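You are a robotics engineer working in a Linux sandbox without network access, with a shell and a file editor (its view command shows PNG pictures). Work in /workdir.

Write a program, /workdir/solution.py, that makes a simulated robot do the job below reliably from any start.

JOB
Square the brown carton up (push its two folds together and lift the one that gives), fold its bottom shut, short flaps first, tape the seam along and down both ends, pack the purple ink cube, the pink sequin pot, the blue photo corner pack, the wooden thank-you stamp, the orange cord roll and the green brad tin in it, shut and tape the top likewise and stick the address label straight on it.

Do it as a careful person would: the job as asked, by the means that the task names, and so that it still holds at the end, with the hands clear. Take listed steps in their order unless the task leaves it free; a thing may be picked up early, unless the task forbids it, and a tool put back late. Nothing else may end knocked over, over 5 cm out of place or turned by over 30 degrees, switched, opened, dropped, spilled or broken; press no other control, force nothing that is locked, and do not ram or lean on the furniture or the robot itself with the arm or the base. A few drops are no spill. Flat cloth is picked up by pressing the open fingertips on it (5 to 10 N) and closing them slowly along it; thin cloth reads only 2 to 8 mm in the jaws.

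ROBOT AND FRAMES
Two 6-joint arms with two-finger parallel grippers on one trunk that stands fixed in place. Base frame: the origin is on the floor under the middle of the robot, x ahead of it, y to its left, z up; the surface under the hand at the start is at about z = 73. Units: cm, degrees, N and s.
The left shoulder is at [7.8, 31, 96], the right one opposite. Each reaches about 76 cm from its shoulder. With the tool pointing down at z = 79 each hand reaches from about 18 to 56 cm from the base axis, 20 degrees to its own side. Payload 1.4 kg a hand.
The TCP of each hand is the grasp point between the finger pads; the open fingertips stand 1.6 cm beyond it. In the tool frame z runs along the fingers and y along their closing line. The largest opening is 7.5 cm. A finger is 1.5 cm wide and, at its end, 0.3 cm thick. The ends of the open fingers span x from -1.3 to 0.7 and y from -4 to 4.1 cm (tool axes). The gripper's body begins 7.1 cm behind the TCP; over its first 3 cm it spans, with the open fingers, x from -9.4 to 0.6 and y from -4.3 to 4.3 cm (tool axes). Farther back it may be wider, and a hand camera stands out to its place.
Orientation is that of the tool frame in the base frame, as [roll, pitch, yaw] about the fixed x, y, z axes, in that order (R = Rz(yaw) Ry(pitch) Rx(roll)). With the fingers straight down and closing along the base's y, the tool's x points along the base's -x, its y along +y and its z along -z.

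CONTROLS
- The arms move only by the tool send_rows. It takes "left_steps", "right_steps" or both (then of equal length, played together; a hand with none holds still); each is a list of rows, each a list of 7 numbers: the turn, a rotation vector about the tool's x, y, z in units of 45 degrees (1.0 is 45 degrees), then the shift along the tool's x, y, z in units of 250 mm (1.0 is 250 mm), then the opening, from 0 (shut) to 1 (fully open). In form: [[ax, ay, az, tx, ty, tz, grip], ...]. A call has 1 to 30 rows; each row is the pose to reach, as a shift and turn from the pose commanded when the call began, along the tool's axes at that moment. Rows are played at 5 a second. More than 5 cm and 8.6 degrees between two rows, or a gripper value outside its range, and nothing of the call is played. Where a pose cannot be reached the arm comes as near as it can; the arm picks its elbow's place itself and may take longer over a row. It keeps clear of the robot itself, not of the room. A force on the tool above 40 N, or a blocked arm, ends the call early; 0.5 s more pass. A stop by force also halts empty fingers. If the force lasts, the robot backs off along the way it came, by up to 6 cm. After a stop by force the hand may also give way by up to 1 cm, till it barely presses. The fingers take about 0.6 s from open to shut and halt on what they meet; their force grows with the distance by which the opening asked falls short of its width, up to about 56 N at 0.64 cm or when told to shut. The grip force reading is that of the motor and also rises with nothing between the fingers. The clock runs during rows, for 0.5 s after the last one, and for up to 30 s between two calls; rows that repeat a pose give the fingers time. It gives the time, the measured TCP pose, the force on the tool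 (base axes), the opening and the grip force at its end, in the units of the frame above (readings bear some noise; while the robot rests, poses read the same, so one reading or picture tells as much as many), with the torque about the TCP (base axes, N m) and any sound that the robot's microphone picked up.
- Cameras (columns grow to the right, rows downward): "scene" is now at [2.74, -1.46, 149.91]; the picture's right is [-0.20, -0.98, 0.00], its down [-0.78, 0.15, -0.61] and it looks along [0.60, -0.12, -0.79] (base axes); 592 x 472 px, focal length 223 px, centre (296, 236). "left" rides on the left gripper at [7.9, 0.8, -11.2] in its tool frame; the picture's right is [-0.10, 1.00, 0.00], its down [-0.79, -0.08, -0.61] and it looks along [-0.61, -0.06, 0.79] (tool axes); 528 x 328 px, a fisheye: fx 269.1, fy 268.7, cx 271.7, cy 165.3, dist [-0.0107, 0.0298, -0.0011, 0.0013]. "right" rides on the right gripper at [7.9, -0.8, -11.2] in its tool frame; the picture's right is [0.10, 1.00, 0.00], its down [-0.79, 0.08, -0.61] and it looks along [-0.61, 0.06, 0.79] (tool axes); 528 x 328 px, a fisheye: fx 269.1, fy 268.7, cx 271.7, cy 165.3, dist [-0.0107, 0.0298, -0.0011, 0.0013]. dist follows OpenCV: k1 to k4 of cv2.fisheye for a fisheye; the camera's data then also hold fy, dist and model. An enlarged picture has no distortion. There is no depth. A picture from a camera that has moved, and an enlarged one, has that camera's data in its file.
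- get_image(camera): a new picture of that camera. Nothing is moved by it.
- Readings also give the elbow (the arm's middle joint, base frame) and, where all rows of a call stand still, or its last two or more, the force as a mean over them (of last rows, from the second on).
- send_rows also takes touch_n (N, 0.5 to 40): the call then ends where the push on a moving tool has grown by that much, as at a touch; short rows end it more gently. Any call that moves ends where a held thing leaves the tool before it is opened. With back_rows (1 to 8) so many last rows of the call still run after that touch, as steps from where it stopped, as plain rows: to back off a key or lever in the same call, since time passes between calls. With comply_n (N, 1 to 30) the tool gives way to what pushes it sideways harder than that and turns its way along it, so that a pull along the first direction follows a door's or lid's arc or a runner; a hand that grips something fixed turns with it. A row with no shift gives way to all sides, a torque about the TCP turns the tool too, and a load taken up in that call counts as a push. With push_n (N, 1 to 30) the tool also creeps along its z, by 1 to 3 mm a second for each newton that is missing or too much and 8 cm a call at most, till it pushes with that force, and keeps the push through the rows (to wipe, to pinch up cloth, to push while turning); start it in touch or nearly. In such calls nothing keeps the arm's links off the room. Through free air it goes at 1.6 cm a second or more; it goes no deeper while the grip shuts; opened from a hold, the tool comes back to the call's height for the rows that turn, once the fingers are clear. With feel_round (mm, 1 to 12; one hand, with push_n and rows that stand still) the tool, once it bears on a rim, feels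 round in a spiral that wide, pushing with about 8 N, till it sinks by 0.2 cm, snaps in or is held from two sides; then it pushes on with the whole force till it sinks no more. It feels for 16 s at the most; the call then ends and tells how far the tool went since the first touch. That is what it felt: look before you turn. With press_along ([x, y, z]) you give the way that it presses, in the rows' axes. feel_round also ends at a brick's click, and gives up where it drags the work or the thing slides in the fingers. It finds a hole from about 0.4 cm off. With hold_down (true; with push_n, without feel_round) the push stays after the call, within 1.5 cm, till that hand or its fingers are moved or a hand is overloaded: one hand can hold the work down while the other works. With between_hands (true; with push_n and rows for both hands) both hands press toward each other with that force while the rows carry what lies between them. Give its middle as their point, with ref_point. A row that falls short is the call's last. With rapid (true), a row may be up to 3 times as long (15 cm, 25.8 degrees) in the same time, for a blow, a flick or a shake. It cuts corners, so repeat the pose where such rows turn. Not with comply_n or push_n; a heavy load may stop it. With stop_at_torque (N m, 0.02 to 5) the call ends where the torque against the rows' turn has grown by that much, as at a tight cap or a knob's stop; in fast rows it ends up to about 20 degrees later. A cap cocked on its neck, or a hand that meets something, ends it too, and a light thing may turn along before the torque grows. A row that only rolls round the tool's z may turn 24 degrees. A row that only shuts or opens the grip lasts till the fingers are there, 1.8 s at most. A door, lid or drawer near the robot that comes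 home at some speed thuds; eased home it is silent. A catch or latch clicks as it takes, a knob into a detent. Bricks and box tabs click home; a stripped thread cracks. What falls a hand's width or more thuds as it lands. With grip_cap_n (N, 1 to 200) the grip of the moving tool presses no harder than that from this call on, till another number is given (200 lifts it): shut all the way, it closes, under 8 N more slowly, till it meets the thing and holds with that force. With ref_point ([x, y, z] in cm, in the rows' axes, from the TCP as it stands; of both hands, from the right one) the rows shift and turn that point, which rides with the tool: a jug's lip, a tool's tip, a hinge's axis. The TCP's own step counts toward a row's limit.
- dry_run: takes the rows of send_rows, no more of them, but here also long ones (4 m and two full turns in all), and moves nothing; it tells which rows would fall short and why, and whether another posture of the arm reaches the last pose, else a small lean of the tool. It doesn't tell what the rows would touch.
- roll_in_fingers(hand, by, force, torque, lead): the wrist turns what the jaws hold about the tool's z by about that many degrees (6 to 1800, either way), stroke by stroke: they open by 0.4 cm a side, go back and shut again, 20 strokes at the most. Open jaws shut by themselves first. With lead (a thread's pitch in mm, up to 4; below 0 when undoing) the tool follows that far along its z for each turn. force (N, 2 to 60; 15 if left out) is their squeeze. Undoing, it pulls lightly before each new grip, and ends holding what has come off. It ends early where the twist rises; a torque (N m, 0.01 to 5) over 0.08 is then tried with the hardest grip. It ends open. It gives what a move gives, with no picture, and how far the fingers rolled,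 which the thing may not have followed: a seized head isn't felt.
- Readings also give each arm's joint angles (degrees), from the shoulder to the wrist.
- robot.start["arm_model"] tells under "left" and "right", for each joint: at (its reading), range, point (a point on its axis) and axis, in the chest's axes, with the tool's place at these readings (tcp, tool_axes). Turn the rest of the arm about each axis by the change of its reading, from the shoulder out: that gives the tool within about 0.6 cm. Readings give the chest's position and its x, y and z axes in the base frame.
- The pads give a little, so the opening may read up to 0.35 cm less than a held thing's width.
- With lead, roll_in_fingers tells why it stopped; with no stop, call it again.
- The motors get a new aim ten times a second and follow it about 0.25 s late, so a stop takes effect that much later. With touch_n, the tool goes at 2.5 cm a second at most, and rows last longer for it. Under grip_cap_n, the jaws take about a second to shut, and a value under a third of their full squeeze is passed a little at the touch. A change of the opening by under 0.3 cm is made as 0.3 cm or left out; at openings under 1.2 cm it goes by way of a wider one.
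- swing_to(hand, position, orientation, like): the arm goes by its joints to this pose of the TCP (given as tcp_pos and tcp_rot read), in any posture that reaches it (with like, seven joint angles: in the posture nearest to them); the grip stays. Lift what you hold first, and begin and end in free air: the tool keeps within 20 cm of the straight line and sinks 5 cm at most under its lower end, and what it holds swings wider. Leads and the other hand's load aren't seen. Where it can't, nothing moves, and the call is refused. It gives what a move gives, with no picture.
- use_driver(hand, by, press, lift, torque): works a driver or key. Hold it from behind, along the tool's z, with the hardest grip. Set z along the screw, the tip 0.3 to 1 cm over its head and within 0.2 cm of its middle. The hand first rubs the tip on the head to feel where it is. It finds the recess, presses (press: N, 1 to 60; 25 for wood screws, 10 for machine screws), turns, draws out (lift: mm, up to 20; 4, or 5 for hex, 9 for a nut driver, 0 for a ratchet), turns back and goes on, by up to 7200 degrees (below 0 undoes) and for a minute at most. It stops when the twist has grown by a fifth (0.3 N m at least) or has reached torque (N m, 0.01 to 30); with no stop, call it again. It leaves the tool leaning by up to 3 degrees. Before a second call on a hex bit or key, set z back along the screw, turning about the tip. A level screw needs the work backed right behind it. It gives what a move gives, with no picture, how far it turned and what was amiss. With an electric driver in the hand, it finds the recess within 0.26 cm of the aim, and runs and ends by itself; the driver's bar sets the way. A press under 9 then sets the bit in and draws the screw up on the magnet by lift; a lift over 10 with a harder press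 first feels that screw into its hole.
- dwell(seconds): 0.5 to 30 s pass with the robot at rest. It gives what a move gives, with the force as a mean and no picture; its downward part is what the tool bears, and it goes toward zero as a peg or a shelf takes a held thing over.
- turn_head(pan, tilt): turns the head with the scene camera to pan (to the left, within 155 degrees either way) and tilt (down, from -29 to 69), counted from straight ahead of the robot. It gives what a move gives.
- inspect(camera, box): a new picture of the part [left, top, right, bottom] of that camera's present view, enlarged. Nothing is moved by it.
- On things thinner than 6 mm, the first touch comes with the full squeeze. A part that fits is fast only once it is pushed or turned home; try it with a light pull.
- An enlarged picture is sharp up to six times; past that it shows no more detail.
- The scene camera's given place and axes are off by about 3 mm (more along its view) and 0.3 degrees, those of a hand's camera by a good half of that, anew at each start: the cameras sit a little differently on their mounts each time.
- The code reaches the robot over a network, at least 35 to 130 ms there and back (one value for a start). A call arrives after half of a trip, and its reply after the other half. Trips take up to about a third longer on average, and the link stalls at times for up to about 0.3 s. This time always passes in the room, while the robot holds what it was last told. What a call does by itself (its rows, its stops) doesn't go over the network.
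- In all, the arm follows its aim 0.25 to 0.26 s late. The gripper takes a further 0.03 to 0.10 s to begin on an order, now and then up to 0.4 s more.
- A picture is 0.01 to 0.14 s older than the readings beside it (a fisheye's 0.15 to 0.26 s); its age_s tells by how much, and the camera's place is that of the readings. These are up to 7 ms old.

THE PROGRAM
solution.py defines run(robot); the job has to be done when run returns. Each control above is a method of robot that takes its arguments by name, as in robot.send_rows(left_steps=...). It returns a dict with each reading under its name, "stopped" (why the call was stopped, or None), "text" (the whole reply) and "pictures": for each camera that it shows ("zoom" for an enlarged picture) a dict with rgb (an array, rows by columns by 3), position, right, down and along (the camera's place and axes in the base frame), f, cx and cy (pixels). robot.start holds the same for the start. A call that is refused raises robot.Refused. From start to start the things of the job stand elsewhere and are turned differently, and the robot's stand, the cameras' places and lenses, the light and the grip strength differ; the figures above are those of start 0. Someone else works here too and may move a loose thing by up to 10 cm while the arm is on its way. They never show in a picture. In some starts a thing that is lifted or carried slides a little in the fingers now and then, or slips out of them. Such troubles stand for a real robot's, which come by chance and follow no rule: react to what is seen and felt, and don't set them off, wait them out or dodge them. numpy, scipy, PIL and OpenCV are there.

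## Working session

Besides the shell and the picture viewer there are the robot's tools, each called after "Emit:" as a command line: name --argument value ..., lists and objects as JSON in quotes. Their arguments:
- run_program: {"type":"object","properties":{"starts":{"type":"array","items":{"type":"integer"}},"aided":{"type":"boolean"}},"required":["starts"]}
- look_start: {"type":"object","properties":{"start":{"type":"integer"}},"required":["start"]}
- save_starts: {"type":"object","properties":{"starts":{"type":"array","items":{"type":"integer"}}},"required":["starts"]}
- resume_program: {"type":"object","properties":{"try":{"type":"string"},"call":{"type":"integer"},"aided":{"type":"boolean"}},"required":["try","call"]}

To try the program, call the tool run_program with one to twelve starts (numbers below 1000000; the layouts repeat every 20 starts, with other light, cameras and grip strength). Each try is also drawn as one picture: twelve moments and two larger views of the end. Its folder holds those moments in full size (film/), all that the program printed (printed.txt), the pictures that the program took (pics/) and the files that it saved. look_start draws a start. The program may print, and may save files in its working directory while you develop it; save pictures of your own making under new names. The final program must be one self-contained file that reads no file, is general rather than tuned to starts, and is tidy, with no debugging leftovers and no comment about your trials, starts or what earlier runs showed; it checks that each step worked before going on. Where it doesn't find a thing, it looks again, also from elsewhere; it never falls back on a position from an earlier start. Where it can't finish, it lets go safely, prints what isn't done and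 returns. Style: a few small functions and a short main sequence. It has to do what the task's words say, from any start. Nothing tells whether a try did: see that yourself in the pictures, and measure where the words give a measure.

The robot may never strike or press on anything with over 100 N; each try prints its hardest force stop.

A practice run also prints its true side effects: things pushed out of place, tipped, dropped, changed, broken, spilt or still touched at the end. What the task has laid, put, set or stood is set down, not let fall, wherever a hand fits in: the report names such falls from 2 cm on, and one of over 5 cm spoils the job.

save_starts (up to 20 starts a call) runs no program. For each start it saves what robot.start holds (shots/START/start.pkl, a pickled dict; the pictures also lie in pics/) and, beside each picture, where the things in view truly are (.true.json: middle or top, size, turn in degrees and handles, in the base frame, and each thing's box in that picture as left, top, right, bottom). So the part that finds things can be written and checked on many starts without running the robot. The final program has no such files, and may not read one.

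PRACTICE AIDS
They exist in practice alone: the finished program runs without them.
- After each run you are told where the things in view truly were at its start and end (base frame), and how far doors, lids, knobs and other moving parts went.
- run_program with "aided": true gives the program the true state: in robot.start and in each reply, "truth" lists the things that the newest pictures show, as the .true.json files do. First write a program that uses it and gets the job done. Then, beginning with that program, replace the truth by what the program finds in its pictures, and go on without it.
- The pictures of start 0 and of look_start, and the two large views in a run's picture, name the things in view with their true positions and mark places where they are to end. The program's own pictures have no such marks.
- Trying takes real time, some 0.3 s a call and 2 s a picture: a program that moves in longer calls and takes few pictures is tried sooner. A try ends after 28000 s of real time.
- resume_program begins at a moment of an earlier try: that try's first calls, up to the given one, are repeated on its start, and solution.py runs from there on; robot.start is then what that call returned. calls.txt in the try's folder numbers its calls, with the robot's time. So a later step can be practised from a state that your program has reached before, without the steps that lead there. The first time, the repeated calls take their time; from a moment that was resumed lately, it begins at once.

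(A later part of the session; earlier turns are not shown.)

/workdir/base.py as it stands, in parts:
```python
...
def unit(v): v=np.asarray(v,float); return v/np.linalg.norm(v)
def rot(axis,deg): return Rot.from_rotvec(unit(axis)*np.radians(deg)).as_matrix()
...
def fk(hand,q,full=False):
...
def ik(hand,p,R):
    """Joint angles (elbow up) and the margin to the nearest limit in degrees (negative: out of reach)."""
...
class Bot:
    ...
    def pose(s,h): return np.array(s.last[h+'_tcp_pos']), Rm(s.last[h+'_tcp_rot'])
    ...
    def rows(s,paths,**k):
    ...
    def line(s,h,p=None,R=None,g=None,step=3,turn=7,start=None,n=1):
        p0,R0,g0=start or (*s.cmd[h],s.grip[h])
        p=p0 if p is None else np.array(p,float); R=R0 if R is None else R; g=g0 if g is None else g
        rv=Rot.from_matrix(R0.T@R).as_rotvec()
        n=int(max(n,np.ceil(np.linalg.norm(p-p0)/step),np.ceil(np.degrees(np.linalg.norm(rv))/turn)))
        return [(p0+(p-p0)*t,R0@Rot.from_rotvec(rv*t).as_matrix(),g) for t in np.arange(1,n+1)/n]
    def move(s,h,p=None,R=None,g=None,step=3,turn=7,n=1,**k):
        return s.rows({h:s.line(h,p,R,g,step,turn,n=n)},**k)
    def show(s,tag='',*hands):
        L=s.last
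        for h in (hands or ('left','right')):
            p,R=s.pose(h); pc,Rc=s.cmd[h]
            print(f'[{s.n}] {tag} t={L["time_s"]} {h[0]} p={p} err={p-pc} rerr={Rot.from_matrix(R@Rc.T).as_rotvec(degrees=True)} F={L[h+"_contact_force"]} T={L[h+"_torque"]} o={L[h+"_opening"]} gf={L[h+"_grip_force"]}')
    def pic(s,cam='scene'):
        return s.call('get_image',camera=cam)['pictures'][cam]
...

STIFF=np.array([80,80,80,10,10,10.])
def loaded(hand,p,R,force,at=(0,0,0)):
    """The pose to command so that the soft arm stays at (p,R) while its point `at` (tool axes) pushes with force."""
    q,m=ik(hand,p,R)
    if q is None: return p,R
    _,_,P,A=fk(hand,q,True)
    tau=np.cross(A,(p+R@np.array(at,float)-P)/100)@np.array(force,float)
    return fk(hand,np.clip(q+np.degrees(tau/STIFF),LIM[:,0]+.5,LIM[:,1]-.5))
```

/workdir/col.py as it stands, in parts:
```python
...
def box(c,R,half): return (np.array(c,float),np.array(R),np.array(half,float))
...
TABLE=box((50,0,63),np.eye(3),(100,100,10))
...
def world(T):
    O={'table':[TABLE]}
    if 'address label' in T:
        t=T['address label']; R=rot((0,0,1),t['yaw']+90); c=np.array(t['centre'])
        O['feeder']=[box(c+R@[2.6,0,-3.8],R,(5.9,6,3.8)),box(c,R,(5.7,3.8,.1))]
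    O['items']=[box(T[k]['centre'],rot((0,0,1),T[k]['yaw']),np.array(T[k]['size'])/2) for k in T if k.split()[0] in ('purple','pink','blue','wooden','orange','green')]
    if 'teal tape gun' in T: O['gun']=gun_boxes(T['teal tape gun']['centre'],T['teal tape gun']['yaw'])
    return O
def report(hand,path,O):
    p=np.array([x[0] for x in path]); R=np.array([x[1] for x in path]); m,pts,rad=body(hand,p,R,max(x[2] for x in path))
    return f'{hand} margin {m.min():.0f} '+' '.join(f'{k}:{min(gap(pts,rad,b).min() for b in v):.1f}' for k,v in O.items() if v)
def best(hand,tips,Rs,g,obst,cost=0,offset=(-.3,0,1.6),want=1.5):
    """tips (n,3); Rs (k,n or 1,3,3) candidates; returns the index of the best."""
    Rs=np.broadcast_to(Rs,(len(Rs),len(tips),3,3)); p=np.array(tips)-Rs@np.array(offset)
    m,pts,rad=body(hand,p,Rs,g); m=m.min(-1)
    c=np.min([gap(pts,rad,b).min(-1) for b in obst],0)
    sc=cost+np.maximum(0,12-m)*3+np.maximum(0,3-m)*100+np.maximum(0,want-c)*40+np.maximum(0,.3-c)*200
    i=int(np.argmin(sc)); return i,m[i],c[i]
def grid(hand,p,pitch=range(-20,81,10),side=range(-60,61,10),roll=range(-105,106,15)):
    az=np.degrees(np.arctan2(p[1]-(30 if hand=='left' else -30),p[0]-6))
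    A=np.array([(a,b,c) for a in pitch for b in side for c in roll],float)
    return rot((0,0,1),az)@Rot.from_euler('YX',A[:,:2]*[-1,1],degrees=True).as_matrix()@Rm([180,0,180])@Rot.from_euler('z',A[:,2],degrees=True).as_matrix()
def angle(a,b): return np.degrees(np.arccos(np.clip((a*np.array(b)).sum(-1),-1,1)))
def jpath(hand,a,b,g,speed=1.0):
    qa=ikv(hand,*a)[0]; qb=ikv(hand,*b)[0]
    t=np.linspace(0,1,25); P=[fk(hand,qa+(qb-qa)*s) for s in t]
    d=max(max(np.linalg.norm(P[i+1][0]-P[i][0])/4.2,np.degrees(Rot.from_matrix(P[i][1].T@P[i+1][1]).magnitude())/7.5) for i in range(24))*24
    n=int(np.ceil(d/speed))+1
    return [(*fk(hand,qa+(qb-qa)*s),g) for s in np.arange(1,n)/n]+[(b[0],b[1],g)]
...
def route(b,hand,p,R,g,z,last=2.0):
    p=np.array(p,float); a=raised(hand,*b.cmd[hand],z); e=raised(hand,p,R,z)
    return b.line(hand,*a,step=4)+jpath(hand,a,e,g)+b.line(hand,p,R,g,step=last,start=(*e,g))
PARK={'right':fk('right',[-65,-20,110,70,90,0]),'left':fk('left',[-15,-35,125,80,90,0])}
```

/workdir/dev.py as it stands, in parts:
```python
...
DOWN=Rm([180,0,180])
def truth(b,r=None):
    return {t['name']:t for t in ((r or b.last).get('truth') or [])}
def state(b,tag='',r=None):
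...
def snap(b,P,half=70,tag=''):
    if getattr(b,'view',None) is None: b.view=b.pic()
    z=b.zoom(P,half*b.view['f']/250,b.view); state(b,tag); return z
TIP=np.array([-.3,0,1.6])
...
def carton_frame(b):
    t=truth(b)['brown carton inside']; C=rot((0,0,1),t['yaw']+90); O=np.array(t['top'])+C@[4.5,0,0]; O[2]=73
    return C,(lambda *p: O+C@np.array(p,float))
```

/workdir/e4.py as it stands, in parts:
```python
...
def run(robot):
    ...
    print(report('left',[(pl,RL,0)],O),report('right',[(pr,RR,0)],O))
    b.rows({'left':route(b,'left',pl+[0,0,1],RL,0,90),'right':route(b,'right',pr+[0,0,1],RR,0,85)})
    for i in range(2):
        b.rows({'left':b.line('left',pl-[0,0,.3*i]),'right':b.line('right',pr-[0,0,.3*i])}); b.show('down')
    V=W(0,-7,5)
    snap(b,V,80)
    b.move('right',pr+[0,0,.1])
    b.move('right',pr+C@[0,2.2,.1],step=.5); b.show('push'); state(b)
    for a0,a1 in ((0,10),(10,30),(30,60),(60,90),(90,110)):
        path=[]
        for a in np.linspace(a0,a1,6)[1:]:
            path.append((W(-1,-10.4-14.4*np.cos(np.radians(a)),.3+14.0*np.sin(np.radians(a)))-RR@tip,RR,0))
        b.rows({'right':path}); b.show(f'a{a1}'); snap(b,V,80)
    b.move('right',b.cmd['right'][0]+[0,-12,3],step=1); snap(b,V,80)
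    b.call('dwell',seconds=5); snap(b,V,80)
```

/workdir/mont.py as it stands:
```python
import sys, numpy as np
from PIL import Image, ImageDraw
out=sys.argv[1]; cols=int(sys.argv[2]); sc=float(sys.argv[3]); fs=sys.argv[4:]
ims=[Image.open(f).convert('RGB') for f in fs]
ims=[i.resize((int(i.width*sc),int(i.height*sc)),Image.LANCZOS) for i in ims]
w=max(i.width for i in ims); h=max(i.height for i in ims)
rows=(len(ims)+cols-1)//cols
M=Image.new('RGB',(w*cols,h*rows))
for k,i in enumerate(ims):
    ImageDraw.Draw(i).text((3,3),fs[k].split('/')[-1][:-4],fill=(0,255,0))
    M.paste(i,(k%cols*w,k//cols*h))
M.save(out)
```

View /workdir/pics/m.png

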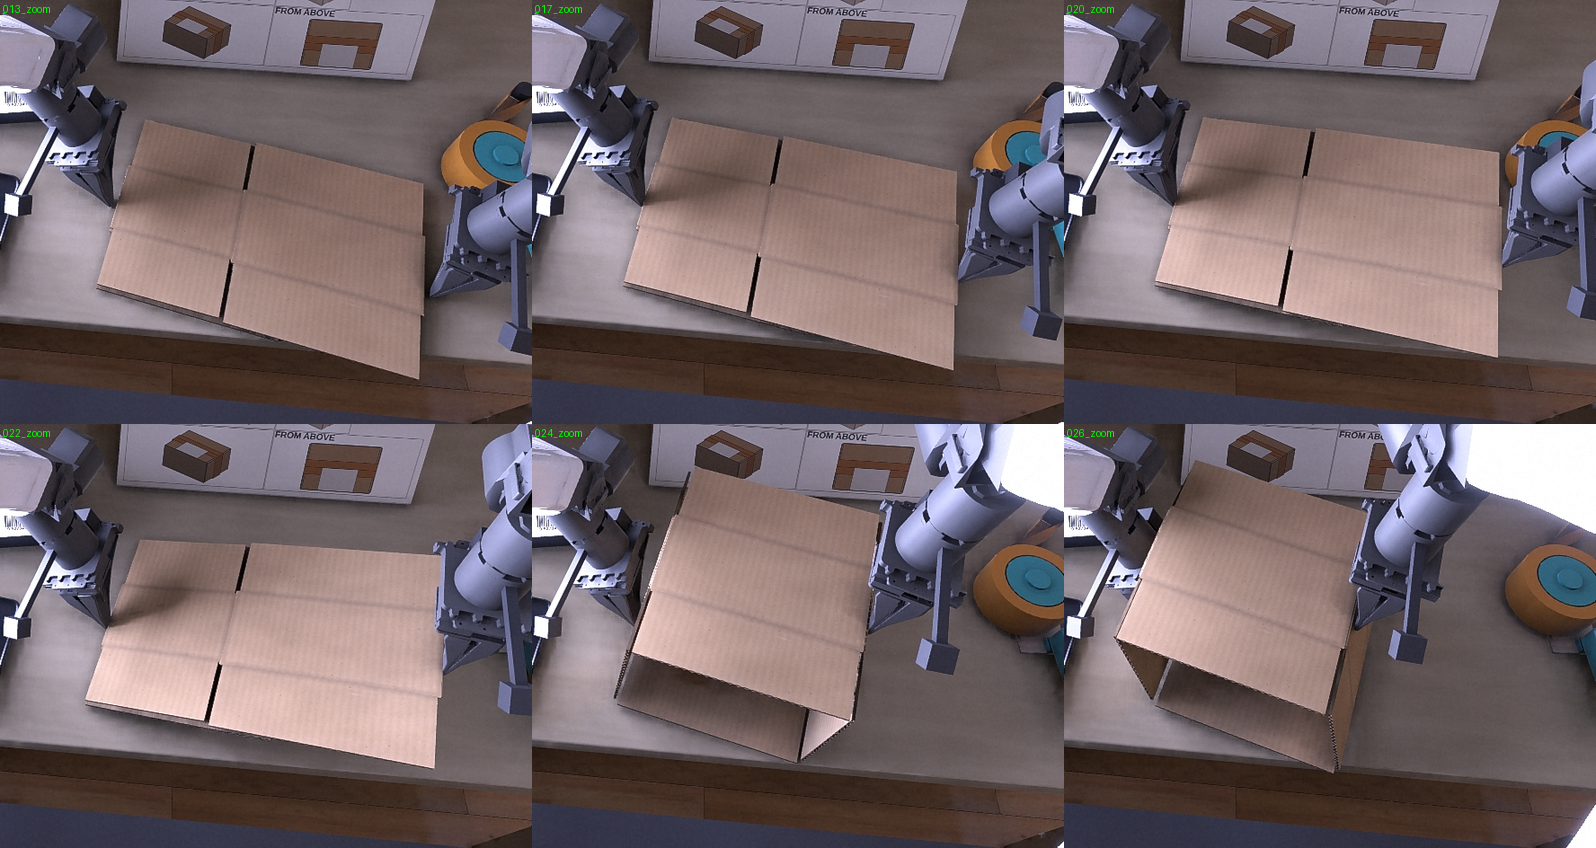

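View /workdir/pics/m2.png

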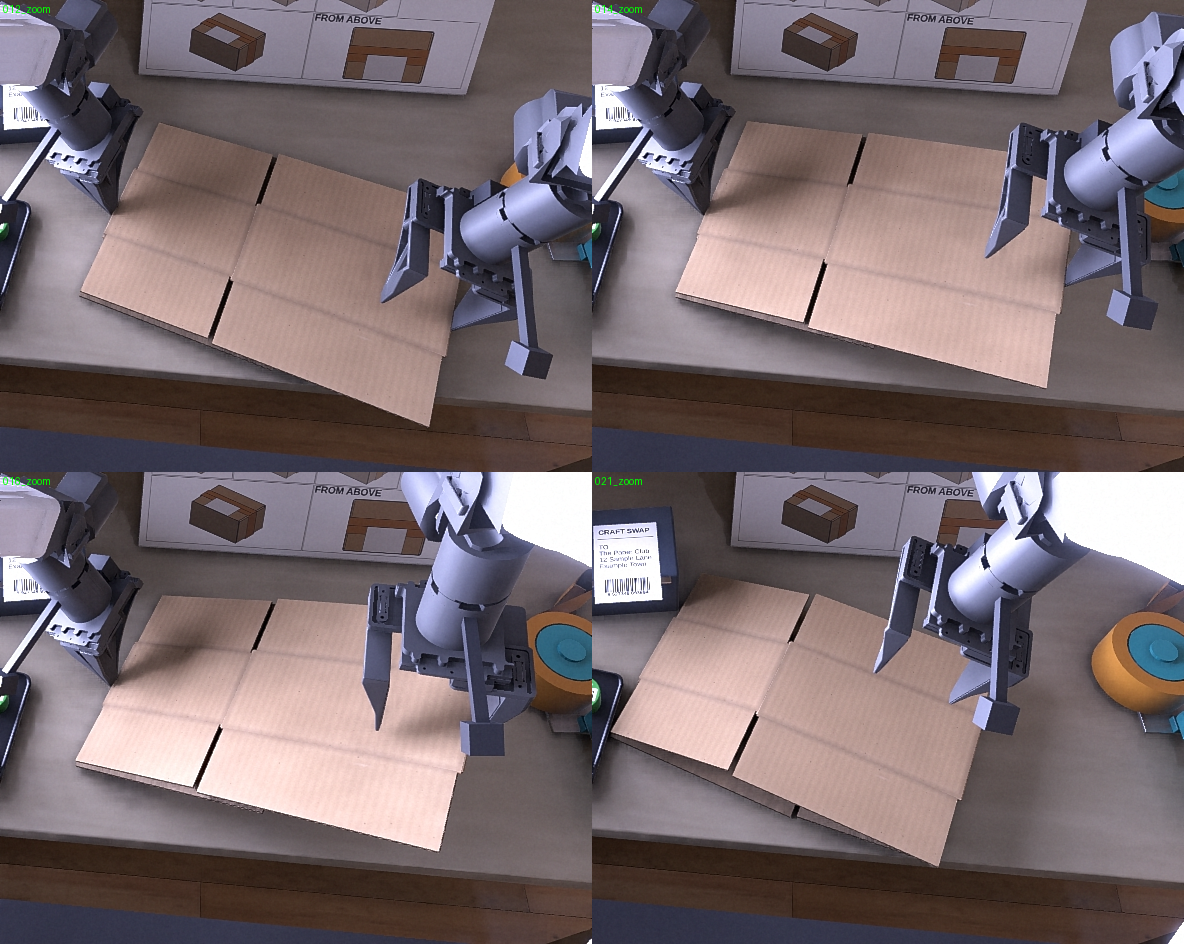

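```bash
cd /workdir; cat > fit.py <<'E'
from base import *
import pickle,sys
L=[]
for f in sys.argv[1:]: L+=pickle.load(open(f,'rb'))
for h,(p,R),q7,F,T in L:
    qc,_=ik(h,p,R); q=np.array([q7[i] for i in (0,1,3,4,5,6)])
    pp,RR,P,A=fk(h,q,True)
    tau=np.cross(A,(pp-P)/100)@np.array(F)+A@np.array(T)
    dq=q-qc
    print(h[0],'dq',dq,'tau',tau,'K',np.where(abs(dq)>1,tau/np.radians(dq),0).round(0))
E
python fit.py runs/013_start1/log.pkl; cat shots/1/pics/*scene*.true.json | python -c "
import json,sys
d=json.load(sys.stdin)
for t in (d if isinstance(d,list) else d.get('things',d)):
    if 'carton' in t['name']: print(t)
"
```

```text
r dq [ 0.6  0.3 -0.6  0.2  0.3  0.9] tau [ 0.1  -0.33 -0.89 -0.44 -0.04  0.02] K [0. 0. 0. 0. 0. 0.]
l dq [-0.1 -0.  -0.5  0.4  0.2 -0.2] tau [-0.08  0.02 -0.26 -0.29  0.09 -0.  ] K [0. 0. 0. 0. 0. 0.]
l dq [ 0.07 -0.54  0.68 -0.    0.59  0.1 ] tau [-0.38 -0.3  -0.07  0.06  0.01  0.  ] K [0. 0. 0. 0. 0. 0.]
r dq [-0.36 -0.36  0.51 -0.23  0.19 -0.29] tau [-0.18 -0.56 -0.4  -0.02  0.03  0.01] K [0. 0. 0. 0. 0. 0.]
l dq [ 0.07 -0.84  0.62  0.46 -0.01  0.3 ] tau [-0.62 -2.57 -0.98  0.27 -0.35  0.13] K [0. 0. 0. 0. 0. 0.]
r dq [-0.36 -0.21  0.25 -0.12  0.19 -0.19] tau [ 0.17 -0.05 -0.04  0.01 -0.08  0.04] K [0. 0. 0. 0. 0. 0.]
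r dq [-0.21  0.07  0.08 -0.17  0.1  -0.32] tau [-0.03 -0.2  -0.73 -0.47 -0.01 -0.01] K [0. 0. 0. 0. 0. 0.]
r dq [-0.96  0.05 -0.42  0.97  9.87 -2.64] tau [-3.77  0.44  0.87  0.48  2.41 -0.48] K [ 0.  0.  0.  0. 14. 10.]
r dq [-1.23  0.01  0.27  1.55 16.35 -4.13] tau [-5.24  0.54  0.7   0.26  3.51 -0.61] K [244.   0.   0.  10.  12.   8.]
r dq [-1.27 -0.16  0.08  3.27 20.12 -4.72] tau [-7.29  0.48  1.31  0.81  4.86 -0.85] K [329.   0.   0.  14.  14.  10.]
r dq [-0.43  0.13  0.25  1.45  7.09 -1.9 ] tau [-2.68 -0.13  0.42  0.45  1.69 -0.35] K [ 0.  0.  0. 18. 14. 11.]
r dq [-1.02 -0.59  0.5  14.95 19.6  -4.72] tau [-6.47 -1.66  2.28  3.68  4.27 -0.78] K [365.   0.   0.  14.  12.  10.]
r dq [-1.1  -0.75  0.44 15.5  18.06 -4.67] tau [-7.03 -3.82  0.51  3.58  3.39 -0.73] K [366.   0.   0.  13.  11.   9.]
l dq [ 0.1   0.71 -0.74  0.38  0.84 -0.3 ] tau [ 0.4   0.46  0.23 -0.04  0.02 -0.02] K [0. 0. 0. 0. 0. 0.]
l dq [-0.6  0.3 -0.3  0.  -0.5 -0.4] tau [ 0.03 -0.06 -0.45 -0.19 -0.02 -0.  ] K [0. 0. 0. 0. 0. 0.]
{'name': 'brown carton', 'centre': [41.7, -12.7, 73.2], 'size': [22.0, 10.1, 0.4], 'yaw': -106.0, 'tilt': 0, 'foot_top_z': [73.0, 73.3]}
{'name': 'brown carton inside', 'top': [37.4, -11.5, 80.8], 'size': [20.8, 13.8], 'yaw': -106.0}
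{'name': 'brown carton left bottom flap', 'centre': [34.5, -7.0, 73.8], 'handles': [[31.0, -8.5, 73.9]], 'moves': 'turns', 'axis': [-0.28, -0.96, 0.03], 'pivot': [38.2, -8.0, 73.8], 'now': 0.0, 'shut_open': [90.0, 0.0], 'box': [305, 261, 355, 297]}
{'name': 'brown carton front bottom flap', 'centre': [33.2, -10.2, 73.2], 'handles': [[31.3, -6.0, 73.2]], 'moves': 'turns', 'axis': [0.28, 0.96, 0.0], 'pivot': [36.8, -11.3, 73.2], 'now': 0.0, 'shut_open': [90.0, 0.0], 'box': [305, 278, 371, 307]}
{'name': 'brown carton left wall', 'centre': [42.7, -9.3, 73.8], 'moves': 'turns', 'axis': [-0.96, 0.28, 0.0], 'pivot': [40.6, -16.5, 73.9], 'now': 2.0, 'shut_open': [90.0, 0.0], 'box': [312, 239, 363, 276]}
{'name': 'brown carton back bottom flap', 'centre': [29.0, -24.6, 74.1], 'handles': [[25.2, -27.2, 74.1]], 'moves': 'turns', 'axis': [-0.28, -0.96, 0.0], 'pivot': [32.7, -25.7, 74.1], 'now': 0.0, 'shut_open': [90.0, 0.0], 'box': [351, 277, 426, 325]}
{'name': 'brown carton back wall', 'centre': [37.5, -27.1, 74.1], 'moves': 'turns', 'axis': [-0.96, 0.28, 0.0], 'pivot': [34.5, -37.7, 73.9], 'now': 178.0, 'shut_open': [90.0, 0.0], 'box': [356, 251, 431, 302]}
{'name': 'brown carton left top flap', 'centre': [50.8, -11.7, 73.8], 'handles': [[53.7, -12.5, 73.8]], 'moves': 'turns', 'axis': [0.28, 0.96, -0.03], 'pivot': [47.2, -10.6, 73.8], 'now': 0.0, 'shut_open': [90.0, 0.0], 'box': [322, 222, 363, 251]}
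```

```bash
cd /workdir; sed -i 's/STIFF=np.array(\[80,80,80,10,10,10.\])/STIFF=np.array([250,250,250,12.5,12.5,10.])/' base.py; cat > e6.py <<'E'
from dev import *
from col import *
def lw(b):
    T=truth(b)
    if 'brown carton left wall' in T: return T['brown carton left wall']['now']
    return 180-T['brown carton back wall']['now']
def run(robot):
    b=Bot(robot)
    b.rows({h:jpath(h,b.cmd[h],PARK[h],1) for h in PARK})
    b.pic(); state(b); T=truth(b); T.update(truth(b,robot.start)); O=world(T)
    C,W=carton_frame(b)
    obst=O['feeder']+O['items']+O['gun']
    sq=box(W(0,0,8),C,(12.5,11,7))
    tl=W(-1,11.5,.2); Rs=grid('left',tl)
    i,m,c=best('left',[tl],Rs[:,None],0,obst+[TABLE,sq],angle(Rs[:,:,1],C@[0,.75,-.66])+angle(Rs[:,:,2],C@[0,-.66,-.75]),want=.8); RL=Rs[i]; print('L',m,c,RL[:,2],RL[:,1])
    RR=C@rot((1,0,0),22)@DOWN; tipR=np.array([-.3,-3.75,1.6])
    tr=W(-1,-27,.9)
    pl=tl-RL@TIP; pr=tr-RR@tipR
    print(report('left',[(pl,RL,0)],O),report('right',[(pr,RR,1)],O))
    b.rows({'left':route(b,'left',pl+[0,0,1],RL,0,90),'right':route(b,'right',pr+[0,0,1],RR,1,85)})
    b.rows({'left':b.line('left',pl-[0,0,.1]),'right':b.line('right',pr)}); b.show('down')
    V=W(0,-7,5)
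    def at(a,F,h,dy=0):
        a=np.radians(a); fold=W(-1,-10.5-15*np.cos(a)+dy,h+15*np.sin(a))
        d=unit(W(-1,11.5,.5)-fold)
        return (*loaded('right',fold-RR@tipR,RR,d*F,tipR),1)
    def tip(): p,R=b.pose('right'); return C.T@(p+R@tipR-W(0,0,0))
    for h in (.9,1.1,.6):
        b.move('right',*at(0,0,h,-1.5),step=1); b.move('right',*at(0,0,h),step=.5)
        for F in (3,6,9,12,15):
            b.rows({'right':[at(0,F,h)]}); print(h,F,'tip',tip(),b.last['right_contact_force'],'lw',lw(b),'tilt',truth(b)['brown carton']['tilt'])
            if lw(b)>5: break
        if lw(b)>5: break
        for a in (3,6,9):
            b.rows({'right':[at(a,15,h)]}); print(h,a,'tip',tip(),b.last['right_contact_force'],'lw',lw(b),'tilt',truth(b)['brown carton']['tilt'])
            if lw(b)>5: break
        if lw(b)>5: break
        b.rows({'right':[at(0,8,h),at(0,0,h)]})
    snap(b,V,80)
    b.pic('right');b.pic('left');b.pic()
    for a in (10,20,30,45,60,75,90):
        b.move('right',*at(a,6,.4),step=1.5); print(a,'tip',tip(),b.last['right_contact_force'],'lw',lw(b),'tilt',truth(b)['brown carton']['tilt'])
    snap(b,V,80)
E
cat mk.sh; ./mk.sh base.py dev.py col.py e6.py
```

```text
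#!/bin/bash
# usage: mk.sh file... -> concatenates into solution.py
cat "$@" | grep -v '^from base import\|^from dev\|^from col' > /workdir/solution.py
```

Emit:
run_program --starts '[1]' --aided true

```text
start 1: the program ran to its end; ended at 46 s after 50 calls; force stops 0; side effects: swap carton left is still touched; picture: runs/014_start1/film.png
truly, at the start (base frame, cm): brown carton middle [41.7, -12.7, 73.2], turned -106.0 degrees; purple ink cube middle [35.2, 30.9, 74.6], turned -102.0 degrees; brown carton inside top [37.4, -11.5, 80.8], turned -106.0 degrees; pink sequin pot middle [34.1, 23.4, 74.8], turned -97.0 degrees; blue photo corner pack middle [33.0, 15.9, 74.7], turned -101.0 degrees; wooden thank-you stamp middle [42.7, 29.8, 74.7], turned -96.0 degrees; orange cord roll middle [41.6, 22.3, 74.9], turned -100.0 degrees; green brad tin middle [40.5, 14.8, 74.5], turned -95.0 degrees; address label middle [55.6, 11.2, 80.5], turned -80.0 degrees; brown carton left bottom flap middle [34.5, -7.0, 73.8], turned to 0.0 degrees (shut 90.0, open 0.0); brown carton front bottom flap middle [33.2, -10.2, 73.2], turned to 0.0 degrees (shut 90.0, open 0.0); brown carton left wall middle [42.7, -9.3, 73.8], turned to 2.0 degrees (shut 90.0, open 0.0); brown carton back bottom flap middle [29.0, -24.6, 74.1], turned to 0.0 degrees (shut 90.0, open 0.0); supplies tray middle [37.9, 22.8, 73.5], turned -98.0 degrees; brown carton back wall middle [37.5, -27.1, 74.1], turned to 178.0 degrees (shut 90.0, open 0.0); brown carton left top flap middle [50.8, -11.7, 73.8], turned to 0.0 degrees (shut 90.0, open 0.0)
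truly, at the end (base frame, cm): brown carton middle [42.1, -11.5, 73.2], turned -107.0 degrees; purple ink cube middle [35.2, 30.9, 74.6], turned -102.0 degrees; brown carton inside top [37.8, -10.2, 80.8], turned -107.0 degrees; pink sequin pot middle [34.1, 23.4, 74.8], turned -97.0 degrees; blue photo corner pack middle [33.0, 15.9, 74.7], turned -101.0 degrees; wooden thank-you stamp middle [42.7, 29.8, 74.7], turned -96.0 degrees; orange cord roll middle [41.6, 22.3, 74.9], turned -100.0 degrees; green brad tin middle [40.5, 14.8, 74.5], turned -95.0 degrees; address label middle [55.6, 11.2, 80.5], turned -80.0 degrees; brown carton left wall middle [43.1, -8.1, 73.8], turned to 2.0 degrees (shut 90.0, open 0.0); brown carton left bottom flap middle [35.0, -5.7, 73.8], turned to 0.0 degrees (shut 90.0, open 0.0); brown carton left top flap middle [51.2, -10.6, 73.8], turned to 0.0 degrees (shut 90.0, open 0.0); brown carton front bottom flap middle [33.6, -9.0, 73.2], turned to 0.0 degrees (shut 90.0, open 0.0); brown carton front top flap middle [50.6, -14.0, 73.2], turned to 0.0 degrees (shut 90.0, open 0.0); label feeder middle [58.2, 11.6, 76.7], turned -80.0 degrees; brown carton back wall middle [37.8, -25.9, 74.1], turned to 178.0 degrees (shut 90.0, open 0.0)
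truly, parts that move: brown carton left bottom flap turns from 90 (shut) to 0 (open) degrees: 0 at the start, 0 to 0 on the way, 0 at the end; brown carton front bottom flap turns from 90 (shut) to 0 (open) degrees: 0 at the start, 0 to 0 on the way, 0 at the end; brown carton left wall turns from 90 (shut) to 0 (open) degrees: 2 at the start, 2 to 2 on the way, 2 at the end; brown carton back bottom flap turns from 90 (shut) to 0 (open) degrees: 0 at the start, 0 to 0 on the way, 0 at the end; brown carton back wall turns from 90 (shut) to 0 (open) degrees: 178 at the start, 178 to 178 on the way, 178 at the end; brown carton left top flap turns from 90 (shut) to 0 (open) degrees: 0 at the start, 0 to 0 on the way, 0 at the end; window handle turns from 0 (shut) to 90 (open) degrees: 0 at the start, 0 to 0 on the way, 0 at the end; brown carton back top flap turns from 90 (shut) to 0 (open) degrees: 0 at the start, 0 to 0 on the way, 0 at the end
l p=[43.42 -0.26 74.73] err=[-0.24 -0.03  0.54] rerr=[-0.61  0.37 -0.12] F=[-2.4, 2.9, 6.6] T=[0.04, 0.04, 0.0] o=0.0 gf=36.9
[4] down t=9.9 r p=[ 33.74 -35.76  76.81] err=[-0.09 -0.19  0.02] rerr=[-0.26  0.18 -0.1 ] F=[0.2, 0.5, 0.2] T=[-0.03, 0.03, -0.01] o=7.5 gf=0.0
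0.9 3 tip [ -1.07 -25.     1.04] [0.4, -1.3, -0.9] lw 2.0 tilt 0
0.9 6 tip [ -1.11 -24.87   1.14] [-1.2, -3.0, 0.0] lw 2.0 tilt 0
0.9 9 tip [ -1.14 -24.74   1.14] [-0.7, -5.4, -0.8] lw 2.0 tilt 0
0.9 12 tip [ -1.38 -24.32   1.18] [-1.4, -8.0, -1.7] lw 2.0 tilt 0
0.9 15 tip [ -1.53 -24.07   1.27] [-2.8, -9.5, -0.4] lw 2.0 tilt 0
0.9 3 tip [ -1.45 -23.99   1.9 ] [-2.0, -10.6, -0.5] lw 2.0 tilt 1
0.9 6 tip [ -1.43 -23.93   2.57] [-2.9, -8.7, -0.5] lw 2.0 tilt 2
0.9 9 tip [ -1.4  -23.87   3.33] [-2.8, -8.5, -0.2] lw 2.0 tilt 3
1.1 3 tip [ -1.2  -24.73   1.31] [0.6, 0.0, -1.1] lw 2.0 tilt 0
1.1 6 tip [ -1.22 -23.93   1.49] [-1.2, -0.9, -0.1] lw 2.0 tilt 0
1.1 9 tip [ -1.34 -22.84   1.77] [0.9, -0.6, 0.5] lw 2.0 tilt 0
1.1 12 tip [ -1.48 -21.92   1.96] [-0.7, -0.2, 0.5] lw 2.0 tilt 0
1.1 15 tip [ -1.6  -20.9    2.27] [-1.2, 0.0, 1.1] lw 2.0 tilt 0
1.1 3 tip [ -1.61 -20.87   2.86] [0.3, -0.7, 0.0] lw 2.0 tilt 0
1.1 6 tip [ -1.6  -20.82   3.55] [-0.1, -0.3, -0.6] lw 2.0 tilt 0
1.1 9 tip [ -1.57 -20.69   4.4 ] [-0.9, -0.5, -1.9] lw 2.0 tilt 0
0.6 3 tip [ -1.2  -24.72   0.68] [-0.7, -0.4, -0.6] lw 2.0 tilt 0
0.6 6 tip [ -1.2  -24.41   0.78] [-1.1, -1.5, 0.1] lw 2.0 tilt 0
0.6 9 tip [ -1.3  -24.3    0.76] [-1.5, -4.4, 0.0] lw 2.0 tilt 0
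0.6 12 tip [ -1.36 -24.16   0.79] [-2.4, -7.6, 0.1] lw 2.0 tilt 0
0.6 15 tip [ -1.5  -24.01   0.86] [-2.6, -9.6, -0.6] lw 2.0 tilt 0
0.6 3 tip [ -1.54 -24.     1.49] [-2.4, -9.1, -1.3] lw 2.0 tilt 1
0.6 6 tip [ -1.5  -23.93   2.3 ] [-1.9, -9.8, -1.1] lw 2.0 tilt 2
0.6 9 tip [ -1.44 -23.82   3.09] [-1.6, -10.0, -0.9] lw 2.0 tilt 3
[39]  C[42.1, -11.5, 73.2] yaw-107.0 tilt0 in[37.8, -10.2, 80.8],-107.0 lw=2 bw=178 lbf=0 bbf=0 ltf=0 btf=0 fbf=0
10 tip [ -1.29 -23.76   3.3 ] [0.4, 0.1, -0.9] lw 2.0 tilt 0
20 tip [ -1.17 -22.95   5.77] [0.1, 0.1, -1.0] lw 2.0 tilt 0
30 tip [ -1.09 -21.97   8.  ] [-0.4, -0.9, -0.8] lw 2.0 tilt 0
45 tip [ -0.95 -19.8   11.05] [0.6, 0.0, -0.2] lw 2.0 tilt 0
60 tip [ -0.79 -16.55  13.36] [-0.4, 0.4, -1.1] lw 2.0 tilt 0
75 tip [ -0.58 -12.94  14.85] [0.3, -0.4, -0.6] lw 2.0 tilt 0
90 tip [-0.53 -9.18 15.52] [-1.8, -0.3, 0.3] lw 2.0 tilt 0
[50]  C[42.1, -11.5, 73.2] yaw-107.0 tilt0 in[37.8, -10.2, 80.8],-107.0 lw=2 lbf=0 ltf=0 fbf=0 ftf=0 bw=178
```

```bash
cd /workdir; ls runs/014_start1/pics | grep png; python mont.py pics/m.png 2 1.4 runs/014_start1/pics/04*_right.png runs/014_start1/pics/04*_left.png; ls runs/00[2-9]*/pics/*zoom.png runs/01[01]*/pics/*zoom.png | grep -v 006_ | head -50
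```

```text
000_left.png
000_right.png
000_scene.png
002_scene.png
044_scene.png
045_zoom.png
046_right.png
047_left.png
048_scene.png
057_zoom.png
runs/004_start10/pics/004_zoom.png
runs/004_start10/pics/005_zoom.png
runs/004_start10/pics/007_zoom.png
runs/004_start10/pics/008_zoom.png
runs/004_start10/pics/009_zoom.png
runs/004_start10/pics/010_zoom.png
runs/004_start10/pics/011_zoom.png
runs/004_start10/pics/012_zoom.png
runs/005_start16/pics/005_zoom.png
runs/005_start16/pics/007_zoom.png
runs/005_start16/pics/012_zoom.png
runs/005_start16/pics/020_zoom.png
runs/005_start16/pics/026_zoom.png
runs/005_start16/pics/032_zoom.png
runs/005_start16/pics/037_zoom.png
runs/007_start8/pics/007_zoom.png
runs/007_start8/pics/011_zoom.png
runs/007_start8/pics/015_zoom.png
runs/007_start8/pics/019_zoom.png
runs/007_start8/pics/023_zoom.png
runs/007_start8/pics/027_zoom.png
runs/008_start8/pics/009_zoom.png
runs/008_start8/pics/012_zoom.png
runs/008_start8/pics/014_zoom.png
runs/008_start8/pics/017_zoom.png
runs/008_start8/pics/019_zoom.png
runs/008_start8/pics/021_zoom.png
runs/008_start8/pics/024_zoom.png
runs/008_start8/pics/027_zoom.png
runs/009_start2/pics/009_zoom.png
runs/009_start2/pics/012_zoom.png
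runs/009_start2/pics/014_zoom.png
runs/009_start2/pics/017_zoom.png
runs/009_start2/pics/019_zoom.png
runs/009_start2/pics/021_zoom.png
runs/009_start2/pics/024_zoom.png
runs/009_start2/pics/027_zoom.png
runs/010_start1/pics/009_zoom.png
runs/010_start1/pics/012_zoom.png
runs/010_start1/pics/014_zoom.png
runs/010_start1/pics/017_zoom.png
runs/010_start1/pics/019_zoom.png
runs/010_start1/pics/021_zoom.png
runs/010_start1/pics/024_zoom.png
runs/010_start1/pics/027_zoom.png
runs/011_start11/pics/009_zoom.png
```

View /workdir/pics/m.png

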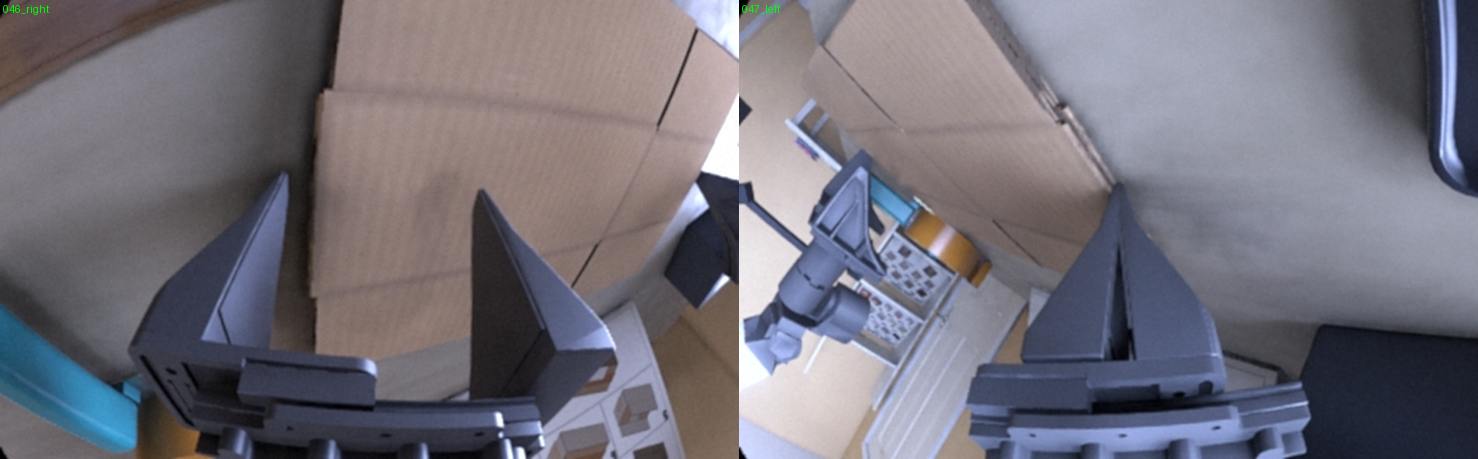

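```bash
cd /workdir; cat >> dev.py <<'E'
import os,re
def variant(robot):
    """dev only: tells apart the starts of one call by a counter file"""
    f='/tmp/variant.txt'
    try: n=int(open(f).read())
    except Exception: n=0
    open(f,'w').write(str(n+1)); return n
def lw(b):
    T=truth(b)
    if 'brown carton left wall' in T: return T['brown carton left wall']['now']
    if 'brown carton right wall' in T: return T['brown carton right wall']['now']
    return 180-T['brown carton back wall']['now']
E
cat > e7.py <<'E'
from dev import *
from col import *
def run(robot):
    print(os.getcwd())
    b=Bot(robot)
    b.rows({h:jpath(h,b.cmd[h],PARK[h],1) for h in PARK})
    b.pic(); T=truth(b); T.update(truth(b,robot.start)); O=world(T)
    C,W=carton_frame(b)
    obst=O['feeder']+O['items']+O['gun']
    sq=box(W(0,0,8),C,(12.5,11,7))
    tl=W(0,11.5,.2); Rs=grid('left',tl)
    i,m,c=best('left',[tl],Rs[:,None],0,obst+[TABLE,sq],angle(Rs[:,:,1],C@[0,.75,-.66])+angle(Rs[:,:,2],C@[0,-.66,-.75]),want=.8); RL=Rs[i]
    RR=C@rot((1,0,0),10)@DOWN; tipR=TIP
    pl=tl-RL@TIP; pr=W(0,-27.5,.2)-RR@tipR
    b.rows({'left':route(b,'left',pl+[0,0,1],RL,0,90),'right':route(b,'right',pr+[0,0,1],RR,0,85)})
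    b.rows({'left':b.line('left',pl-[0,0,.1]),'right':b.line('right',pr)})
    def at(t,F,lean,d=37.2,drop=.7):
        u=np.array([0,-np.cos(np.radians(t)),np.sin(np.radians(t))]); R=C@rot((1,0,0),lean)@DOWN
        return (*loaded('right',W(*(np.array([0,11.5,.9])+d*u))-R@(tipR+[0,0,drop]*np.array([0,0,-1])),R,-C@u*F,tipR),0)
    def rep(tag):
        p,R=b.pose('right'); F=np.array(b.last['right_contact_force']); z=C.T@R[:,2]
        print(tag,'tip',C.T@(p+R@tipR-W(0,0,0)),'lean %.0f'%np.degrees(np.arctan2(z[1],-z[2])),'F',C.T@F,'%.0f'%np.linalg.norm(F),'lw',lw(b),'tilt',truth(b)['brown carton']['tilt'])
    b.move('right',*at(0,0,10),step=.5)
    b.rows({'right':[at(0,F,10) for F in (4,8,12)]}); rep('0')
    b.rows({'right':[at(t,12,10-t) for t in (3,6,9,12,15)]}); rep('15')
    for F in range(15,42,3):
        b.rows({'right':[at(15,F,-5)]}); rep(F)
        if lw(b)>5: break
    snap(b,W(0,-7,5),80)
E
./mk.sh base.py dev.py col.py e7.py
```

```text
(no output)
```

Emit:
run_program --starts '[1]' --aided true

```text
start 1: the program ran to its end; ended at 22 s after 18 calls; force stops 0; side effects: swap label is still touched; picture: runs/015_start1/film.png
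truly, at the start (base frame, cm): brown carton middle [41.7, -12.7, 73.2], turned -106.0 degrees; purple ink cube middle [35.2, 30.9, 74.6], turned -102.0 degrees; brown carton inside top [37.4, -11.5, 80.8], turned -106.0 degrees; pink sequin pot middle [34.1, 23.4, 74.8], turned -97.0 degrees; blue photo corner pack middle [33.0, 15.9, 74.7], turned -101.0 degrees; wooden thank-you stamp middle [42.7, 29.8, 74.7], turned -96.0 degrees; orange cord roll middle [41.6, 22.3, 74.9], turned -100.0 degrees; green brad tin middle [40.5, 14.8, 74.5], turned -95.0 degrees; address label middle [55.6, 11.2, 80.5], turned -80.0 degrees; brown carton left bottom flap middle [34.5, -7.0, 73.8], turned to 0.0 degrees (shut 90.0, open 0.0); brown carton front bottom flap middle [33.2, -10.2, 73.2], turned to 0.0 degrees (shut 90.0, open 0.0); brown carton left wall middle [42.7, -9.3, 73.8], turned to 2.0 degrees (shut 90.0, open 0.0); brown carton back bottom flap middle [29.0, -24.6, 74.1], turned to 0.0 degrees (shut 90.0, open 0.0); supplies tray middle [37.9, 22.8, 73.5], turned -98.0 degrees; brown carton back wall middle [37.5, -27.1, 74.1], turned to 178.0 degrees (shut 90.0, open 0.0); brown carton left top flap middle [50.8, -11.7, 73.8], turned to 0.0 degrees (shut 90.0, open 0.0)
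truly, at the end (base frame, cm): brown carton middle [42.5, -10.2, 73.2], turned -107.0 degrees; purple ink cube middle [35.2, 30.9, 74.6], turned -102.0 degrees; brown carton inside top [38.3, -8.9, 80.8], turned -107.0 degrees; pink sequin pot middle [34.1, 23.4, 74.8], turned -97.0 degrees; blue photo corner pack middle [33.0, 15.9, 74.7], turned -101.0 degrees; wooden thank-you stamp middle [42.7, 29.8, 74.7], turned -96.0 degrees; orange cord roll middle [41.6, 22.3, 74.9], turned -100.0 degrees; green brad tin middle [40.5, 14.8, 74.5], turned -95.0 degrees; address label middle [55.7, 11.2, 80.4], turned -80.0 degrees; brown carton left wall middle [43.6, -6.8, 73.8], turned to 2.0 degrees (shut 90.0, open 0.0); brown carton left top flap middle [51.7, -9.3, 73.8], turned to 0.1 degrees (shut 90.0, open 0.0); brown carton left bottom flap middle [35.5, -4.3, 73.8], turned to 0.1 degrees (shut 90.0, open 0.0); brown carton back wall middle [38.1, -24.5, 74.1], turned to 178.0 degrees (shut 90.0, open 0.0); brown carton front top flap middle [51.0, -12.8, 73.2], turned to 0.1 degrees (shut 90.0, open 0.0); brown carton front bottom flap middle [34.1, -7.6, 73.2], turned to 0.1 degrees (shut 90.0, open 0.0); label feeder middle [58.2, 11.6, 76.7], turned -80.0 degrees
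truly, parts that move: brown carton left bottom flap turns from 90 (shut) to 0 (open) degrees: 0 at the start, 0 to 0.1 on the way, 0.1 at the end; brown carton front bottom flap turns from 90 (shut) to 0 (open) degrees: 0 at the start, 0 to 0.1 on the way, 0.1 at the end; brown carton left wall turns from 90 (shut) to 0 (open) degrees: 2 at the start, 2 to 2 on the way, 2 at the end; brown carton back bottom flap turns from 90 (shut) to 0 (open) degrees: 0 at the start, 0 to 0 on the way, 0 at the end; brown carton back wall turns from 90 (shut) to 0 (open) degrees: 178 at the start, 178 to 178 on the way, 178 at the end; brown carton left top flap turns from 90 (shut) to 0 (open) degrees: 0 at the start, 0 to 0.1 on the way, 0.1 at the end; window handle turns from 0 (shut) to 90 (open) degrees: 0 at the start, 0 to 0 on the way, 0 at the end; brown carton front top flap turns from 90 (shut) to 0 (open) degrees: 0 at the start, 0 to 0.1 on the way, 0.1 at the end
/workdir/runs/015_start1
0 tip [ -0.17 -24.5    0.52] lean 13 F [-1.02 -9.14 -0.5 ] 9 lw 2.0 tilt 0
15 tip [ -0.08 -23.21   9.68] lean -1 F [ 0.61 -9.39  1.8 ] 10 lw 2.0 tilt 15
15 tip [ -0.05 -23.02   9.84] lean -1 F [ -2.04 -12.13   3.  ] 13 lw 2.0 tilt 15
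18 tip [ -0.08 -22.92   9.89] lean -1 F [ -0.85 -13.35   3.5 ] 14 lw 2.0 tilt 15
21 tip [ -0.11 -22.78   9.83] lean -1 F [ -1.66 -15.98   4.  ] 17 lw 2.0 tilt 15
24 tip [ -0.17 -22.64   9.76] lean -1 F [ -0.64 -17.35   3.9 ] 18 lw 2.0 tilt 15
27 tip [ -0.17 -22.57   9.73] lean -0 F [  0.03 -20.07   5.6 ] 21 lw 2.0 tilt 15
30 tip [  0.03 -22.42   9.69] lean -0 F [ -1.46 -21.75   6.2 ] 23 lw 2.0 tilt 15
33 tip [ -0.05 -21.3    9.68] lean 3 F [ -3.19 -22.24   5.5 ] 23 lw 2.0 tilt 15
36 tip [ -0.14 -21.13   9.64] lean 3 F [ -0.67 -27.03   6.6 ] 28 lw 2.0 tilt 15
STOPPED stopped in row 1 (right hand): the arm was blocked; the commanded pose is now the measured one
39 tip [ -0.52 -21.94   9.59] lean 1 F [-0.4  0.3  0. ] 0 lw 2.0 tilt 0
[18]  C[42.5, -10.2, 73.2] yaw-107.0 tilt0 in[38.3, -8.9, 80.8],-107.0 lw=2 ltf=0 lbf=0 bw=178 ftf=0 fbf=0
```

```bash
cd /workdir; python - <<'E'
s=open('e4.py').read()
i=s.index("    for a0,a1 in")
s=s[:i]+'''    def rep(tag):
        out=f'{tag} lw {lw(b)} tilt {truth(b)["brown carton"]["tilt"]}'
        for h in ('right','left'):
            p,R=b.pose(h); F=np.array(b.last[h+'_contact_force']); z=C.T@R[:,2]
            out+=f' | {h[0]} tip {C.T@(p+R@TIP-W(0,0,0))} lean {np.degrees(np.arctan2(z[1],-z[2])):.0f} F {(C.T@F).round(0)}'
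        t=truth(b)["brown carton"]; print(out,'c',(C.T@(np.array(t['centre'])-W(0,0,0))).round(1))
    A=lambda a:(W(-1,-10.4-14.4*np.cos(np.radians(a)),.3+14.0*np.sin(np.radians(a)))-RR@tip,RR,0)
    b.rows({'right':[A(a) for a in range(4,57,4)]}); rep(56)
    for a in range(60,91,2):
        b.rows({'right':[A(a)]}); rep(a)
        if a==66: b.pic('right'); b.pic('left'); b.pic()
        if lw(b)>50: break
    b.pic('right'); b.pic('left')
'''
open('e8.py','w').write(s)
E
./mk.sh base.py dev.py col.py e8.py
```

```text
(no output)
```

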